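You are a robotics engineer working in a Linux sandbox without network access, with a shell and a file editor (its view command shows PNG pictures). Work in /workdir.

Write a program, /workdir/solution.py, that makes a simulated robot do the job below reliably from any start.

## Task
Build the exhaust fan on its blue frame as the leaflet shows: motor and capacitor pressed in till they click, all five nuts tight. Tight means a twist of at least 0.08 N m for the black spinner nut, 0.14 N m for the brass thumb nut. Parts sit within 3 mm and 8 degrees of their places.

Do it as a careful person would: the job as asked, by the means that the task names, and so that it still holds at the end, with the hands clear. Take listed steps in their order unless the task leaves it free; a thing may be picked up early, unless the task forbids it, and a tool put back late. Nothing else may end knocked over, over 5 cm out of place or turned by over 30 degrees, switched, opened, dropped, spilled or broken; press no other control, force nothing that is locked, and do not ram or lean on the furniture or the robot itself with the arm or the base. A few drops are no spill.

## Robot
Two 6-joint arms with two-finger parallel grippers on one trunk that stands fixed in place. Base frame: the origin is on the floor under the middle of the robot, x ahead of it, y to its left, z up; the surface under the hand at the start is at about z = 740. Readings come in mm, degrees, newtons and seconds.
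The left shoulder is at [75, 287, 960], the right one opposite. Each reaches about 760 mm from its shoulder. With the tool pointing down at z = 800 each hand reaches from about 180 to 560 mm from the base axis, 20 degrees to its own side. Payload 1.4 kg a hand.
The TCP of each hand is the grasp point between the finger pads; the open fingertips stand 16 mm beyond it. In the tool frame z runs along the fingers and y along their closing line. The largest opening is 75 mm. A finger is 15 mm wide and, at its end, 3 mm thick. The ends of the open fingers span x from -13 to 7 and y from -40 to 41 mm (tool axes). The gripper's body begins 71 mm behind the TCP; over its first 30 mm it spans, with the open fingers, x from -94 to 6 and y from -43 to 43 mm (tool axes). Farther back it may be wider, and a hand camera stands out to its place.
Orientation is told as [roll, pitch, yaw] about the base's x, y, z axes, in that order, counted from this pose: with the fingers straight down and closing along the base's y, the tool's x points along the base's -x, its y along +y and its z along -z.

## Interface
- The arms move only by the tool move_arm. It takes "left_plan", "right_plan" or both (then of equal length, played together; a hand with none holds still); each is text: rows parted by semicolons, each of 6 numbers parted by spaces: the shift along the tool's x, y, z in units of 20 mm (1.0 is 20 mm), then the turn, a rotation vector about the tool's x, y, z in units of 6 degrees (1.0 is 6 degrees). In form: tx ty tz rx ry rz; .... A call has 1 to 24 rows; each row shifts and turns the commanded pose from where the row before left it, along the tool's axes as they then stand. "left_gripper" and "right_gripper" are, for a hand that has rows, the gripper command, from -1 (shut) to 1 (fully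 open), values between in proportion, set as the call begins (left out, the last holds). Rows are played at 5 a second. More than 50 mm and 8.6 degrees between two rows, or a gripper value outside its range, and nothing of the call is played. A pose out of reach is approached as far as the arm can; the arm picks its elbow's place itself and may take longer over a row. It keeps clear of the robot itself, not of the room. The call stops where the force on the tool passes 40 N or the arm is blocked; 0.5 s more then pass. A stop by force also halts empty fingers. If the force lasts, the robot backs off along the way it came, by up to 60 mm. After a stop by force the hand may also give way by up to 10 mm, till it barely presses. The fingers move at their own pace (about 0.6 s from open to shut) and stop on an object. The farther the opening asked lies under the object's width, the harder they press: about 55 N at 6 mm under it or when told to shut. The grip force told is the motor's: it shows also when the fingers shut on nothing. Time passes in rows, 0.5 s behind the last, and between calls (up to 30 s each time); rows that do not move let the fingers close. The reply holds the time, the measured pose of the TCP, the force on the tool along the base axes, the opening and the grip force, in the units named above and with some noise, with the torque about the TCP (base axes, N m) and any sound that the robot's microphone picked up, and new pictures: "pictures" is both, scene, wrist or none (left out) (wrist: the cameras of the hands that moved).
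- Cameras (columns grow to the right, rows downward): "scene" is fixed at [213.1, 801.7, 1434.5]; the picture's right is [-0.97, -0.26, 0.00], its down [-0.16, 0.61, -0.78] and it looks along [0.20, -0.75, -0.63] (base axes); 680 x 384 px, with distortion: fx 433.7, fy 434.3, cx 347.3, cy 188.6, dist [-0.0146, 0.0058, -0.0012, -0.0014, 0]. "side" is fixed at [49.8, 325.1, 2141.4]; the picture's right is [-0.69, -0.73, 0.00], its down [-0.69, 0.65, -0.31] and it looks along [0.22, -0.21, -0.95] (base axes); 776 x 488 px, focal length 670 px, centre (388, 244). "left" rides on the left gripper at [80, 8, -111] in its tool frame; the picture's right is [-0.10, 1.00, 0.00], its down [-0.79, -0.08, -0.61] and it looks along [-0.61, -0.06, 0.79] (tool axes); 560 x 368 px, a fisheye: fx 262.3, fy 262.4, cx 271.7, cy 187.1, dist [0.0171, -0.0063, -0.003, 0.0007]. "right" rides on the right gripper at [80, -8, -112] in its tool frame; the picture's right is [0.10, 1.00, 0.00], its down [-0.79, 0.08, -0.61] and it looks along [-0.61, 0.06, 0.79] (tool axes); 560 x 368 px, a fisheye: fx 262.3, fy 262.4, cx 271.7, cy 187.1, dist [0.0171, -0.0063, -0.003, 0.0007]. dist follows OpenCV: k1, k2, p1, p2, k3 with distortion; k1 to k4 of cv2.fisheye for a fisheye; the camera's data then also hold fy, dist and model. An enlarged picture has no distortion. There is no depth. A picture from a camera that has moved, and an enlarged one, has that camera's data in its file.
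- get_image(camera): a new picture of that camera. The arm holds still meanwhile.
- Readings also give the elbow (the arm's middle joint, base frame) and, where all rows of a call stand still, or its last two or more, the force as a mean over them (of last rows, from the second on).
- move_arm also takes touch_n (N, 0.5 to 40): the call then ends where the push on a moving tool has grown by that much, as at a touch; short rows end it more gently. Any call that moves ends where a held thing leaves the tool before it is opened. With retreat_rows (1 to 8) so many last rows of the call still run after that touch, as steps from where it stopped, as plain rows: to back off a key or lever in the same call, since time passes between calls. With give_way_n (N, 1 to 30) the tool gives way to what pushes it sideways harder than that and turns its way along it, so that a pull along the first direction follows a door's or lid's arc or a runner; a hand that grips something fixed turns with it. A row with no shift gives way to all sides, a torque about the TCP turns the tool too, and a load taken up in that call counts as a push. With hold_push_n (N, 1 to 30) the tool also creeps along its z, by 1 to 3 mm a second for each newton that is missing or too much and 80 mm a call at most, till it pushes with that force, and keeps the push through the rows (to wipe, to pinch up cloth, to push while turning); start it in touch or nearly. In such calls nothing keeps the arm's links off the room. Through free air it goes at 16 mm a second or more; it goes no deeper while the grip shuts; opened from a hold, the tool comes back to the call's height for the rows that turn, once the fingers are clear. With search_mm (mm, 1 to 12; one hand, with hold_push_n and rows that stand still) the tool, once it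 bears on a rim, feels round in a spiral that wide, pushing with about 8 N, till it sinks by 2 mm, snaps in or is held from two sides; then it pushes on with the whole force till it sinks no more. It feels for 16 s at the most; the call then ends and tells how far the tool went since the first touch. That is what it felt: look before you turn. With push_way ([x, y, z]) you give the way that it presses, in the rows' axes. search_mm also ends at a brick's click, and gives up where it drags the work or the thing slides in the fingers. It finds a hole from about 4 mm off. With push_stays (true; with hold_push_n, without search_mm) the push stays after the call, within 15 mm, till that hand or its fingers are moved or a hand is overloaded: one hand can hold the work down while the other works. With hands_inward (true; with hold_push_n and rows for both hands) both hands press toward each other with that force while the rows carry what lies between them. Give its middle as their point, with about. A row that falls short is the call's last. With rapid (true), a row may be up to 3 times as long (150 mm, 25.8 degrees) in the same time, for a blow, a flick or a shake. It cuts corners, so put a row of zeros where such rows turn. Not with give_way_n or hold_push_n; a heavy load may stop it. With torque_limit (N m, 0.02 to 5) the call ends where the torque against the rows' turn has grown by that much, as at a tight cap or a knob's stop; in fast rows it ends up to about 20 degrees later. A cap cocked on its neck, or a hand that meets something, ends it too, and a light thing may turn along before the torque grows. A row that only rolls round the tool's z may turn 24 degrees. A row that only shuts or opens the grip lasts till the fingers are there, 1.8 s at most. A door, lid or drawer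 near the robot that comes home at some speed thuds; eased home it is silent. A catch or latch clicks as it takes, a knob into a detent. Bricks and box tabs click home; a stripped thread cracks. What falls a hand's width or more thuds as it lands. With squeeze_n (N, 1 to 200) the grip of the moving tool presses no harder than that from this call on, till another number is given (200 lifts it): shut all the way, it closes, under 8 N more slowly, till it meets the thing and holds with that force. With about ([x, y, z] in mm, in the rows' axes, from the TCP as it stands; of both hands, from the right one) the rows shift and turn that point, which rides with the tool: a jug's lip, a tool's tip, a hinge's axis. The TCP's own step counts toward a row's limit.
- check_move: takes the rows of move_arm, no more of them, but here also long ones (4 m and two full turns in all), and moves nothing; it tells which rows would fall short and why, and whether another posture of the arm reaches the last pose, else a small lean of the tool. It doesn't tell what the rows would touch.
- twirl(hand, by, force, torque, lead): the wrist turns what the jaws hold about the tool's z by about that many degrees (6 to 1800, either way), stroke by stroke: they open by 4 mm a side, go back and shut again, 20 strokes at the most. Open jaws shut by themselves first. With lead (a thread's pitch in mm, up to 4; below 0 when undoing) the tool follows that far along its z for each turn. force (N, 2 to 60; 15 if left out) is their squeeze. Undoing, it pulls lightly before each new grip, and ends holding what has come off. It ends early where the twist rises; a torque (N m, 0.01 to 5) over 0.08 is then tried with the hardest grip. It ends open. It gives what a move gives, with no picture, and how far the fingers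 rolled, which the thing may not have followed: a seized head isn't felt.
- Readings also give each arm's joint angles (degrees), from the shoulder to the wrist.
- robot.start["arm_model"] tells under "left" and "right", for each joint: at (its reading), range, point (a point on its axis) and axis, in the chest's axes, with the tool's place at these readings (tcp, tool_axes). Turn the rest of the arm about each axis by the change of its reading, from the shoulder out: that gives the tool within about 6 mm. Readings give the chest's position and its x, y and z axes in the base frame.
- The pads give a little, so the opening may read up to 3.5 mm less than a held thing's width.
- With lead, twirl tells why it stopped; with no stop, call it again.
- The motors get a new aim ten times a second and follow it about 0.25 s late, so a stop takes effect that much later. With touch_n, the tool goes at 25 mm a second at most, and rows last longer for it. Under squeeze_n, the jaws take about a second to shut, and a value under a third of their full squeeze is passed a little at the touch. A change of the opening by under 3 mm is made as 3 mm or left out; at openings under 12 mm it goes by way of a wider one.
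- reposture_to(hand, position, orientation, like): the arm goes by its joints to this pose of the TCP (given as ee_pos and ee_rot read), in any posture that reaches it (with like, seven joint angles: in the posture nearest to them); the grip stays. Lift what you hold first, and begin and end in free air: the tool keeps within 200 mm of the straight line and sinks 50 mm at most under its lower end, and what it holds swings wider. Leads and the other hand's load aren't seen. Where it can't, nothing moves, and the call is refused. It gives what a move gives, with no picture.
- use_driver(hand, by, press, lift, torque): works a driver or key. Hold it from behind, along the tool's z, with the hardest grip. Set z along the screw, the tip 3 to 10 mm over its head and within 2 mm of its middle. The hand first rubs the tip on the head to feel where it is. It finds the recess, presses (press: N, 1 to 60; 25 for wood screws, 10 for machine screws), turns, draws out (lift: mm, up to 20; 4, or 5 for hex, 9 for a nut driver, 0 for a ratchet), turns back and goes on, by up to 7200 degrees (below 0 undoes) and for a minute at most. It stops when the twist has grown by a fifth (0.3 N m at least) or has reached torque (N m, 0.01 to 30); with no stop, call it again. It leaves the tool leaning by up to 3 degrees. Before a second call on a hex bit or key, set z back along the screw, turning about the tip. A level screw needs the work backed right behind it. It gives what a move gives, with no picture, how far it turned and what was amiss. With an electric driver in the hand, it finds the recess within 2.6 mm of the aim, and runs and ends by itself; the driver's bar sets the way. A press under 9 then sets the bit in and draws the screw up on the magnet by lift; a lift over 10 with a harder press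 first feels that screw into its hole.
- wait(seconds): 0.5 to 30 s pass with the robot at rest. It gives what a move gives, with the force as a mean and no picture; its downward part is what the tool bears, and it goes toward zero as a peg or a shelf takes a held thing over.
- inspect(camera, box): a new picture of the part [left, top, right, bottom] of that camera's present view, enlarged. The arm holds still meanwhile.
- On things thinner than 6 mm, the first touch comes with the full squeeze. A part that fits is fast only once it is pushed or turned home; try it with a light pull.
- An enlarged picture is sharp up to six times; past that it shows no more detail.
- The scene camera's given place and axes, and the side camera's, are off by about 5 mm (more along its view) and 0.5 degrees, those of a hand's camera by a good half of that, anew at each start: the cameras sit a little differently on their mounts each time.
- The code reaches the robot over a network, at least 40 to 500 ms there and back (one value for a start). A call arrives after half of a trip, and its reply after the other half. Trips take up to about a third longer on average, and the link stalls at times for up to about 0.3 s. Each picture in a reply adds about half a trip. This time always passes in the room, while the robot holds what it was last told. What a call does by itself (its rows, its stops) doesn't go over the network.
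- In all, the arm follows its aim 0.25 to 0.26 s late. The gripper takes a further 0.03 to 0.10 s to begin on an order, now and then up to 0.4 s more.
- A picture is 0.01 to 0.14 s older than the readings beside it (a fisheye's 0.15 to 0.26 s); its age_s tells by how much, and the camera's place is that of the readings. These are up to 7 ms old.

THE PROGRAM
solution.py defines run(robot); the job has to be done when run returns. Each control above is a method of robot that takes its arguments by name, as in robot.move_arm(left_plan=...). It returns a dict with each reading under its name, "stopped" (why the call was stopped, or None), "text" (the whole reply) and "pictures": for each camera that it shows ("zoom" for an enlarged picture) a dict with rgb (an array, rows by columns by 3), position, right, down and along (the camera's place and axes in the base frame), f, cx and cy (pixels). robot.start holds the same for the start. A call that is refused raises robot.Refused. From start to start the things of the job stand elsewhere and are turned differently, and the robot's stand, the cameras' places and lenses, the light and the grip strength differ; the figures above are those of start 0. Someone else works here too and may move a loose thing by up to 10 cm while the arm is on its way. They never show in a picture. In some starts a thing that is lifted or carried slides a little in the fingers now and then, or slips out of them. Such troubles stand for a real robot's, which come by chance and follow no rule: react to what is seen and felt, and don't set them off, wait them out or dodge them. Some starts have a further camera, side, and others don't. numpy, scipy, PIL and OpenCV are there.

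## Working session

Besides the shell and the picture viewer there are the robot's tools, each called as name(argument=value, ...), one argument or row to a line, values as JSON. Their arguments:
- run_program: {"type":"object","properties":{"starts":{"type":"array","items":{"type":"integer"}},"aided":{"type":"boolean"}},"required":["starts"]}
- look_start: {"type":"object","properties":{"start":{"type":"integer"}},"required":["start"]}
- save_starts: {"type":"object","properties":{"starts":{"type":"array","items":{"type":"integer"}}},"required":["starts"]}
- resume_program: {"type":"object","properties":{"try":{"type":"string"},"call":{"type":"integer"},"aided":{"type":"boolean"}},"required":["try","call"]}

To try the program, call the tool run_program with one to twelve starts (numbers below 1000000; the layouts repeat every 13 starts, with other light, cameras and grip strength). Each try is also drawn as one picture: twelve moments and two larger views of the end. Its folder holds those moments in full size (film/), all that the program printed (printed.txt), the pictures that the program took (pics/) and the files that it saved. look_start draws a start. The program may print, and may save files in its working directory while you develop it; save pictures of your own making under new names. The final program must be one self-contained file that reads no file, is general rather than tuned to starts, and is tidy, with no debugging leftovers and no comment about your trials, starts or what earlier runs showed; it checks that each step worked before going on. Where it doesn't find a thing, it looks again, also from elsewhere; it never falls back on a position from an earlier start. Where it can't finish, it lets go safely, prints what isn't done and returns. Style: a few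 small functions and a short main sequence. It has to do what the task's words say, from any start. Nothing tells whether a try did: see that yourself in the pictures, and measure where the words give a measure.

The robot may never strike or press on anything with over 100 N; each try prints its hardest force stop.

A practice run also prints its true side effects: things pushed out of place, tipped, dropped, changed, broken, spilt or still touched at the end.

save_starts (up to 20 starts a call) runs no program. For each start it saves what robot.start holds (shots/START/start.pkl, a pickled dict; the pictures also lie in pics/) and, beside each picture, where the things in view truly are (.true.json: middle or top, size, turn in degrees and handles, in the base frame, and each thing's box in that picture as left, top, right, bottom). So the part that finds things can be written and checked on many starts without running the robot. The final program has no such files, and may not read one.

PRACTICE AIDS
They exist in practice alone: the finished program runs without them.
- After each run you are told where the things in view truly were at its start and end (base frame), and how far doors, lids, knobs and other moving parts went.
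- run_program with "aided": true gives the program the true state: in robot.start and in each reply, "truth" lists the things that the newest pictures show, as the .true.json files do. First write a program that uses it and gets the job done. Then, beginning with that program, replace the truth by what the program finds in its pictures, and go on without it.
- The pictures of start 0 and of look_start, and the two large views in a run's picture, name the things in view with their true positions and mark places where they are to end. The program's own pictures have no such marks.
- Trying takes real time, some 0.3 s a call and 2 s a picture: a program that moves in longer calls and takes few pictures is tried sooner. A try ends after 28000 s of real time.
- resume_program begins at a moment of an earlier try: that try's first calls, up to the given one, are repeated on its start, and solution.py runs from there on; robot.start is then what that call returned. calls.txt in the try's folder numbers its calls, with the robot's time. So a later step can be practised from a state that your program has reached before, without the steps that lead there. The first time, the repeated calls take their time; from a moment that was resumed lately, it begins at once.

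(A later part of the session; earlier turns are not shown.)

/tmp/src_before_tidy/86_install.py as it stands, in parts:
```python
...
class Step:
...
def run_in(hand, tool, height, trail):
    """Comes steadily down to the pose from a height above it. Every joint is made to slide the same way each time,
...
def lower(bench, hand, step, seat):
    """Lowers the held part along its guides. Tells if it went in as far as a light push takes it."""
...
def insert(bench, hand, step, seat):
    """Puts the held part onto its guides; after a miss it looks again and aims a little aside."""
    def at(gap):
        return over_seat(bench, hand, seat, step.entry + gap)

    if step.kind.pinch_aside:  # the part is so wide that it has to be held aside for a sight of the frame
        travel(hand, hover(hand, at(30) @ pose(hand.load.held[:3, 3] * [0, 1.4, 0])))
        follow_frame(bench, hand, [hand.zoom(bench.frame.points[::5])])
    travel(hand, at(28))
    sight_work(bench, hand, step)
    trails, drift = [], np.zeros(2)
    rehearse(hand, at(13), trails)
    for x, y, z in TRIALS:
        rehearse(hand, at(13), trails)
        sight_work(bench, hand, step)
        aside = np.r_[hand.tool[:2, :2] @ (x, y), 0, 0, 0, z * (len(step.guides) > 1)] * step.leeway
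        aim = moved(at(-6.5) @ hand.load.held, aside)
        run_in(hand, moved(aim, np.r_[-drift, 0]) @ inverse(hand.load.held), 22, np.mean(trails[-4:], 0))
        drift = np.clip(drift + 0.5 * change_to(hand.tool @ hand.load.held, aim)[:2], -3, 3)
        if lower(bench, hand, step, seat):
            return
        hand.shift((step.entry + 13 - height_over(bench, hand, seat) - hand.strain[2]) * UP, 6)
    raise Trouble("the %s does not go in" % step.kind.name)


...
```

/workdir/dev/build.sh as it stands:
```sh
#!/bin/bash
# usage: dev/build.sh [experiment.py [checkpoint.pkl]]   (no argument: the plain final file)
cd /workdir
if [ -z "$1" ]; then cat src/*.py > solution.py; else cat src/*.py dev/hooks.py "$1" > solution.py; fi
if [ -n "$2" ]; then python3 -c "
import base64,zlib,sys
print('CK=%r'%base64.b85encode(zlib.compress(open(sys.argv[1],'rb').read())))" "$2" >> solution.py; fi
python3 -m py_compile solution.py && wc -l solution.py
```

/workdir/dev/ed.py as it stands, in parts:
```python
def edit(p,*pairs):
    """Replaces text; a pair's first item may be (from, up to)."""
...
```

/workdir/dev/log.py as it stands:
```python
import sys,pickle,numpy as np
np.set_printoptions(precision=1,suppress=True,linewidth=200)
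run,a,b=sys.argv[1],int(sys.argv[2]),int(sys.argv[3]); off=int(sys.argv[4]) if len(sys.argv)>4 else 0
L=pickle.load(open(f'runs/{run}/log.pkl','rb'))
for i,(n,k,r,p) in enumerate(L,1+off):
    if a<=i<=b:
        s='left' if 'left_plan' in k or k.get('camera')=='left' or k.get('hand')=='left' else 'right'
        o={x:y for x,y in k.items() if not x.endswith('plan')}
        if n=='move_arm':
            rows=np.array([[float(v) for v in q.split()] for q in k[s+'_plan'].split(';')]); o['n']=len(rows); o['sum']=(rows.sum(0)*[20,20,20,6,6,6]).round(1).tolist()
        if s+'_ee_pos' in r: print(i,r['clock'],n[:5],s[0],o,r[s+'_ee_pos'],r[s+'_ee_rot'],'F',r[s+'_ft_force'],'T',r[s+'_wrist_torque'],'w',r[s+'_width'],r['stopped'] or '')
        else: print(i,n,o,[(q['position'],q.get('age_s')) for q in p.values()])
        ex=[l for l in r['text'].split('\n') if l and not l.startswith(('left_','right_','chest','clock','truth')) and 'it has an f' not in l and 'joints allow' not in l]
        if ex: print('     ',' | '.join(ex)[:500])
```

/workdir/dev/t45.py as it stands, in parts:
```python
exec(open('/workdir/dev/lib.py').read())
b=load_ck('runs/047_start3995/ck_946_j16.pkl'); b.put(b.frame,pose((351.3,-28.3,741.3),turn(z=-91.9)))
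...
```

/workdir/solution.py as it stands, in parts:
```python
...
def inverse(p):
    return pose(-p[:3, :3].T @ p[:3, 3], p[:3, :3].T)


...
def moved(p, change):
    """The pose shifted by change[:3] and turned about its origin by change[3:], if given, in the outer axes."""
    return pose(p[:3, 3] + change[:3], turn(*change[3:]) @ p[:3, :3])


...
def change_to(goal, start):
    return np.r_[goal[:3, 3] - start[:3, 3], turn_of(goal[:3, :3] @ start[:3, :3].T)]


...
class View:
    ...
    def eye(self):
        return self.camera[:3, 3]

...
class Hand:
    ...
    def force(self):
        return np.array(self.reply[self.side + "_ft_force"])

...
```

```bash
cd /workdir && grep -B7 -A3 "TROUBLE" runs/049_start97636/dev.txt | cut -c1-190; python3 dev/log.py 049_start97636 168 173 0 | cut -c1-220; grep -h "STOPPED" runs/049_*/dev.txt | grep -v "torque grew" | cut -c1-130
```

```text
 301.2 #156   examine rotor mark 0.87 [460.5 235.8 739.9|t0.0 b127 y0.0] moved [ 2.5 -0.2 -0.1 -0.  -0.   0. ]
 301.2 #156   SET DOWN rotor [460.5 235.8 739.9|t0.0 b127 y0.0] off [ 2.5 -0.2 -0.1 -0.  -0.   0. ]
 301.2 #156   PUT ASIDE rotor
 301.2 #156 PLAN frame left final [559.8 60.0 740.0|t0.0 b0 y-77.7] -> [350.0 40.0 740.0|t0.0 b0 y-90.0] w 59.2 lean 25 -> 25 j [-24.  62.  61.  33.  -6.   9.] [-40.  31. 121.   5.  -4.   6.
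 310.1 #160   examine frame mark 0.87 [558.7 57.9 739.6|t0.1 b53 y-77.7] moved [-1.1 -2.1 -0.4 -0.1  0.1 -0. ]
 314.3 #164   examine frame mark 0.88 [558.4 58.2 739.6|t0.2 b3 y-77.8] moved [-0.2  0.2 -0.6  0.1  0.2 -0. ]
 321.3 #170   sink 6 left [ 1.07  1.16  2.43  0.34 -0.23 -0.05]
 324.0 #172 TROUBLE the fingers missed the frame ['persevere', 'persevere', 'bring_frame', 'fetch', 'pick', 'grasp']
 340.4 #180   frame share 0.89 moved [ 2.5  2.3 -0.4  0.   0.   0.5] [558.4 60.8 739.6|t0.1 b-21 y-77.2] []
 340.4 #181   frame share 0.86 moved [ 0.2  0.  -0.   0.   0.   0. ] [558.6 60.8 739.6|t0.1 b-24 y-77.1] []
 345.5 #185   examine duct mark 0.98 [348.0 370.0 741.0|t0.5 b-50 y33.1] 
168 319.3 move_ l {'n': 1, 'sum': [1.3, 1.1, 0.6, -0.2, 0.2, 0.1]} [556.0, 70.3, 762.6] [-2.0, -24.2, -33.6] F [-1.8, -0.2, 3.0] T [0.05, 0.06, 0.02] w 67.1 
169 320.3 move_ l {'n': 1, 'sum': [0.2, 1.1, -0.2, -0.2, 0.1, 0.1]} [559.2, 69.4, 763.7] [-1.9, -24.6, -33.6] F [-11.2, 4.1, 1.4] T [-0.04, -0.03, -0.01] w 67.1 
170 321.3 move_ l {'n': 1, 'sum': [2.5, 0.5, -0.5, -0.1, 0.4, 0.1]} [554.9, 71.4, 760.1] [-2.0, -23.7, -33.5] F [5.7, -3.2, 0.1] T [0.03, 0.03, 0.03] w 67.1 
171 323.0 move_ l {'left_gripper': -1.0, 'n': 1, 'sum': [0.0, 0.0, 0.0, 0.0, 0.0, 0.0]} [553.5, 73.1, 758.8] [-1.9, -23.2, -33.5] F [-10.3, 3.6, -0.4] T [-0.08, 0.0, -0.02] w 60.5 
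172 324.0 move_ l {'n': 1, 'sum': [0.0, 0.0, 0.0, 0.0, 0.0, 0.0]} [553.5, 73.0, 758.8] [-1.9, -23.1, -33.5] F [-10.6, 3.6, 0.1] T [-0.12, 0.0, 0.04] w 60.5 
173 325.3 wait r {'seconds': 0.5} [258.5, -429.8, 990.6] [-0.5, -2.6, -36.6] F [0.4, -0.5, -0.2] T [-0.04, 0.06, 0.05] w 75.0 
 560.3 #302 STOPPED move_arm stopped in row 7 (right hand): the held thing left the tool; the commanded pose is now the measured o
2028.1 #1177 STOPPED move_arm stopped in row 6 (right hand): the held thing left the tool; the commanded pose is now the measured 
1332.9 #783 STOPPED move_arm stopped in row 5 (left hand): the force on the tool changed by as much as was asked; the commanded po
 732.6 #453 STOPPED move_arm stopped in row 9 (right hand): the force on the tool changed by as much as was asked; the commanded p
1064.6 #649 STOPPED move_arm stopped in row 20 (left hand): the force on the tool changed by as much as was asked; the commanded p
1066.1 #650 STOPPED move_arm stopped in row 2 (left hand): the force on the tool changed by as much as was asked; the commanded po
1067.5 #651 STOPPED move_arm stopped in row 2 (left hand): the force on the tool changed by as much as was asked; the commanded po
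1126.9 #691 STOPPED move_arm stopped in row 20 (left hand): the force on the tool changed by as much as was asked; the commanded p
 796.5 #486 STOPPED move_arm stopped in row 6 (right hand): the held thing left the tool; the commanded pose is now the measured o
1365.0 #826 STOPPED move_arm stopped in row 20 (right hand): the force on the tool changed by as much as was asked; the commanded 
 562.6 #289 STOPPED move_arm stopped in row 7 (right hand): the held thing left the tool; the commanded pose is now the measured o
```

```bash
cd /workdir && cat > dev/t46.py <<'E'
import re,glob,pickle,numpy as np
np.set_printoptions(precision=1,suppress=True,linewidth=200)
rows=[]
for d in sorted(glob.glob('runs/04[679]_start*')):
    L=open(d+'/dev.txt').read().split('\n'); log=pickle.load(open(d+'/log.pkl','rb'))
    for i,l in enumerate(L):
        if 'RAN IN' in l:
            n=int(re.search(r'#(\d+)',l)[1]); k=log[n-1][1]; side='left' if 'left_plan' in k else 'right'
            before=[q[2] for q in log[n-6:n-1] if q[0]=='wait'][-1]
            e=float(re.search(r'entry ([\d.]+)',l)[1]); z=float(re.search(r'rel \[(.*?)\]',l)[1].split()[2])
            ok='LOWER in' in [q for q in L[i:] if 'LOWER' in q or 'TROUBLE' in q][0]
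            rows.append((d[9:],re.search('RAN IN (.*) entry',l)[1],ok,z-e,log[n-1][2][side+'_ft_force'][2]-before[side+'_ft_force'][2]))
a=np.array([r[3:] for r in rows if r[2] and r[1] not in('thumb nut','spinner nut','motor','capacitor')]); print('in, free parts: dF',np.percentile(a[:,1],[1,10,50,90,99]),'depth',np.percentile(a[:,0],[1,10,50,90,99]))
import itertools
for key,g in itertools.groupby([r for r in rows if not r[2]],key=lambda r:r[:2]):
    g=np.array([r[3:] for r in g]); print(*key,'depth',g[:,0],'dF',g[:,1])
E
python3 dev/t46.py; grep "rehearse" runs/049_start884200/dev.txt | head -8 | cut -c1-150
```

```text
in, free parts: dF [-3.4 -1.4  0.6  2.9  4.9] depth [-8.4 -7.3 -6.  -4.6 -3.4]
start2004 motor depth [-2.3 -2.5] dF [12.  10.1]
start2004 spacer depth [-2.1] dF [5.8]
start4009 motor depth [-1.] dF [8.4]
start5003 spinner nut depth [-1.7] dF [10.9]
start6013 thumb nut depth [0.8] dF [15.4]
start10555 capacitor depth [-3.8 -3.4 -3.9] dF [4.4 1.3 4.6]
start10555 spinner nut depth [-2.3] dF [9.8]
start3995 capacitor depth [-3.2] dF [4.4]
start5219 motor depth [-2.5 -2.4 -3.2 -3.1 -0.8 -1.4 -1.2 -0.9 -2. ] dF [ 7.8  6.   2.8  3.  10.1  8.   6.8  6.6  2.6]
start5219 capacitor depth [-3.7 -3.6] dF [3.7 4.6]
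start8030 capacitor depth [-3.9 -3.6 -0.7 -0.3 -3.6 -2.7 -3.1 -3.5 -3.5 -2.7 -0.4 -0.9] dF [3.2 3.6 9.1 9.8 5.  3.1 3.1 3.6 3.2 5.1 9.5 8.6]
start9357 spacer depth [0.1] dF [11.9]
start126958 spinner nut depth [-1.5] dF [8.6]
start201295 thumb nut depth [-0.3] dF [13.1]
start483166 spacer depth [-2.5] dF [16.8]
start483166 guard depth [-1.5] dF [18.1]
start564217 motor depth [-2.1 -2.2] dF [ 8.3 13. ]
start564217 spinner nut depth [-2.] dF [13.3]
start564217 thumb nut depth [-0.4] dF [9.]
start599717 spacer depth [-2.9] dF [0.9]
start717134 capacitor depth [-1.] dF [14.]
start787992 motor depth [-3.1] dF [9.9]
start787992 spacer depth [-6.9] dF [1.2]
start884200 motor depth [-3.  -2.  -2.3 -1.3 -1.8 -1.2 -0.8 -0.4 -0.9 -0.5 -1.9 -2. ] dF [4.7 1.7 3.2 1.3 0.1 3.1 2.8 2.  2.4 4.3 3.4 3. ]
start97636 spacer depth [-0.5 -1.7 -1.7 -1.2] dF [11.4  6.9 -3.2  3.3]
start97636 thumb nut depth [-0.2 -0.6] dF [15.3 17.9]
 569.7 #290   rehearse off [ 0.4 -0.5 -1.8 -0.4 -0.1 -0.1] trail [ 0.07 -0.18 -0.36 -0.35  0.99 -0.52]
 571.6 #291   rehearse off [-1.8 -1.3 -3.8 -0.3  0.3  0. ] trail [ 0.03 -0.22 -1.13  0.05  0.87 -0.54]
 581.9 #297   rehearse off [-0.9  0.5 -2.  -0.   0.1 -0. ] trail [-0.04 -0.36 -0.92  0.14  0.87 -0.67]
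 592.3 #303   rehearse off [-1.1  0.2 -1.4  0.1 -0.   0.3] trail [-0.09 -0.13 -1.36  0.39  0.87 -0.4 ]
 602.7 #309   rehearse off [-0.  -0.8  0.6  0.1  0.  -0.1] trail [ 0.07  0.14 -1.51  0.34  0.84 -0.55]
 612.8 #315   rehearse off [-1.9 -0.4 -0.7  0.1  0.1  0.1] trail [-0.11  0.27 -2.16  0.75  0.73 -0.55]
 623.1 #321   rehearse off [ 0.7 -0.4  1.4  0.3  0.   0.3] trail [ 0.11  0.23 -1.67  0.44  0.56 -0.13]
 633.4 #327   rehearse off [-1.1 -0.8 -1.4  0.   0.2 -0. ] trail [ 0.01  0.31 -2.33  0.84  0.55 -0.46]
```

```bash
cd /workdir && cp -r src /workdir/dev/src_run049 && python3 - <<'E'
import sys; sys.path.insert(0,'/workdir/dev'); from ed import edit
edit('src/86_install.py',
("trails, drift = [], np.zeros(2)","trails, drift = [], np.zeros(3)"),
(('        aim = moved(at(-6.5) @ hand.load.held, aside)','        if lower(bench, hand, step, seat):'),
'''        aim, idle = moved(at(-6.5) @ hand.load.held, aside), hand.force[2]
        run_in(hand, moved(aim, -drift) @ inverse(hand.load.held), 22, np.mean(trails[-4:], 0))
        free = hand.force[2] < idle + 5.5  # only then is it the arm's own fault if the part has stopped short
        drift = np.clip(drift + 0.5 * change_to(hand.tool @ hand.load.held, aim)[:3] * [1, 1, free], -3, [3, 3, 5])
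'''))
E
sed -n '/^def insert/,/^def press_home/p' src/86_install.py; dev/build.sh; awk 'length>120' solution.py; grep -n -i -E "open\(|pickle|debug|truth|TODO|run 0|start [0-9]|print\(" solution.py; python3 -c "
import numpy as np, solution as s
print(s.moved(np.eye(4), -np.array([1.,2,3]))[:3,3], np.clip(np.array([4,-4,6.])*[1,1,np.True_],-3,[3,3,5]))
import random; random.seed(50)
print([13*random.randrange(1000,70000)+k for k in (12,0,1,2,4,5,6,7,8,9,10,11)])"; grep -n "#" solution.py | grep -v -- "-----" | cut -c1-160
```

```text
def insert(bench, hand, step, seat):
    """Puts the held part onto its guides; after a miss it looks again and aims a little aside."""
    def at(gap):
        return over_seat(bench, hand, seat, step.entry + gap)

    if step.kind.pinch_aside:  # the part is so wide that it has to be held aside for a sight of the frame
        travel(hand, hover(hand, at(30) @ pose(hand.load.held[:3, 3] * [0, 1.4, 0])))
        follow_frame(bench, hand, [hand.zoom(bench.frame.points[::5])])
    travel(hand, at(28))
    sight_work(bench, hand, step)
    trails, drift = [], np.zeros(3)
    rehearse(hand, at(13), trails)
    for x, y, z in TRIALS:
        rehearse(hand, at(13), trails)
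        sight_work(bench, hand, step)
        aside = np.r_[hand.tool[:2, :2] @ (x, y), 0, 0, 0, z * (len(step.guides) > 1)] * step.leeway
        aim, idle = moved(at(-6.5) @ hand.load.held, aside), hand.force[2]
        run_in(hand, moved(aim, -drift) @ inverse(hand.load.held), 22, np.mean(trails[-4:], 0))
        free = hand.force[2] < idle + 5.5  # only then is it the arm's own fault if the part has stopped short
        drift = np.clip(drift + 0.5 * change_to(hand.tool @ hand.load.held, aim)[:3] * [1, 1, free], -3, [3, 3, 5])
        if lower(bench, hand, step, seat):
            return
        hand.shift((step.entry + 13 - height_over(bench, hand, seat) - hand.strain[2]) * UP, 6)
    raise Trouble("the %s does not go in" % step.kind.name)


def press_home(bench, hand, seat):
2247 solution.py
2241:            print("Stopped, because %s. Not done: %s." % (trouble, ", ".join(name for name, _ in JOBS[k:])))
2244:        print("The fan is built.")
[-1. -2. -3.] [ 3. -3.  5.]
[860781, 466531, 633387, 426168, 819251, 575385, 158151, 553794, 395351, 158245, 274245, 604576]
126:# An edge sample is a row of six numbers: a point and the edge's direction there.
296:    paint: np.ndarray  # points that have this colour
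297:    patch: tuple  # the least and the greatest size of its colour's patch in a picture
298:    width: float = 0  # between the fingers
299:    pinches: tuple = ()  # the height of the grip, and how far the fingertips reach past it; the best first
301:    symmetry: int = 0  # the turn after which it looks the same; 0 if it is round
302:    tilts: tuple = (0,)  # the angles of its axis from upright at which it can rest
303:    room: float = 5.5  # beside each finger on the way in
311:    held: np.ndarray = None  # its pose in the tool's axes while a hand has it
312:    seat: np.ndarray = None  # its pose in the frame's axes once it is built in
313:    step: object = None  # the step of the leaflet that built it in
314:    rise: float = 0  # how far above its seat it still is
316:    fast: bool = False  # pressed home or screwed tight, if it needs to be
317:    done: bool = False  # fast, and seen in its place
318:    label: float = 0  # the evidence that its pose has the right end up
624:    glint = (depth > 0.25) & (hue > 76) & (hue < 110) & (light > 1.3)  # of brass
749:GEAR_PLAY = np.array([0.15, 0, 0, 0.1, 0.1, 0.08])  # how far each link can trail its motor
750:FRICTION_TRAIL = np.array([0.06, 0.3, 0.2, 0.35, 0, 0.4])  # how far each sliding motor trails its aim
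751:EAGERNESS = np.array([0.5, 0.5, 0.5, 0, 0, 0])  # by how many rows each joint follows sooner than the wrist
788:        self.errors = np.zeros(12)  # six joint offsets, a shift of the shoulder, a turn of the camera
1116:            if miss > 10:  # the frame has been moved: only the newest sighting still holds
1130:MARGINS = (1, 3, 5, 10)  # in cells
1147:ROBOT_HEIGHTS = np.select([GROUND[..., 0] < 120, GROUND[..., 0] < 170], [1240, 852], TABLE)  # its posts and its deck
1155:        self.stations = []  # the sightings from which the hands are calibrated
1156:        self.site = None  # where the frame is to stand
1157:        self.votes = np.zeros(CELLS, int)  # how much more often each cell was seen to be the table's top than not
1234:    tools: np.ndarray  # the tool's poses in the part's axes
1236:    leans: np.ndarray  # of the fingers from the part's axis
1244:    choice: tuple  # the style and the spin of the grip
1245:    goal: np.ndarray  # where the part is to go
1273:SIGHT_LINE = np.linspace((20, 0, -22), (80, 0, -128), 16)  # the camera's last sight of a part before the grip
1579:        if part.middle[0] > 500:  # the leaflet is not where a part lies
1622:    if part.kind is MOTOR:  # it may also have turned about its shaft
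1751:UPRIGHT_REACH = 450  # how far from its shoulder a hand can stand upright on a nut and roll all round
1821:    seat: np.ndarray  # the part's pose in the frame's axes
1822:    entry: float  # how far above its seat the part meets the rim or the tips that guide it
1823:    guides: list  # where that happens, in the frame's axes
1824:    leeway: float  # how far aside it still finds its way in
1825:    bite: float = 3  # how far past the rim or the tips it has to be for all of it, a key included, to be guided
1850:LEAD_IN = 5.0  # how far a nut drops over the tip of its thread
1851:WIND_UP = np.array([0.5, 0, 0, 0, -1.1, 1.4])  # the joints that a descent hardly moves start it from this far aside
1853:          (1.8, 0, 0), (-1.8, 0, 0), (0, 0, 0)]  # aside from where the camera sees the place: along x, along y, about z
1896:        if len(views[0].edges_of(FRAME.shape, frame.place)) < 90:  # too little of it shows to tell height and turn
1953:    if step.kind.pinch_aside:  # the part is so wide that it has to be held aside for a sight of the frame
1966:        free = hand.force[2] < idle + 5.5  # only then is it the arm's own fault if the part has stopped short
1989:ROLL = 110  # a stroke runs from this angle before the middle of the wrist's roll to as far beyond
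1990:SNUG, TIGHT, FIRM = 0.15, 0.32, 0.25  # N m: the rise that ends a stroke; readings that show a nut to be tight
2025:    hand.aim = aim  # the correction then stays in the strokes that follow
2051:        hand.settle(roll_pose(hand, middle, rolled(hand, middle)), 7, 2)  # a stroke may drag the frame along
2097:            part.seat, part.step = seat, step  # it may have slipped onto its guides, which is checked next
2171:        lead_back(bench)  # tightening a nut has turned it
2177:MISHAPS = (Trouble, ValueError, IndexError, ArithmeticError, cv2.error)  # a poor picture can break a fit
```

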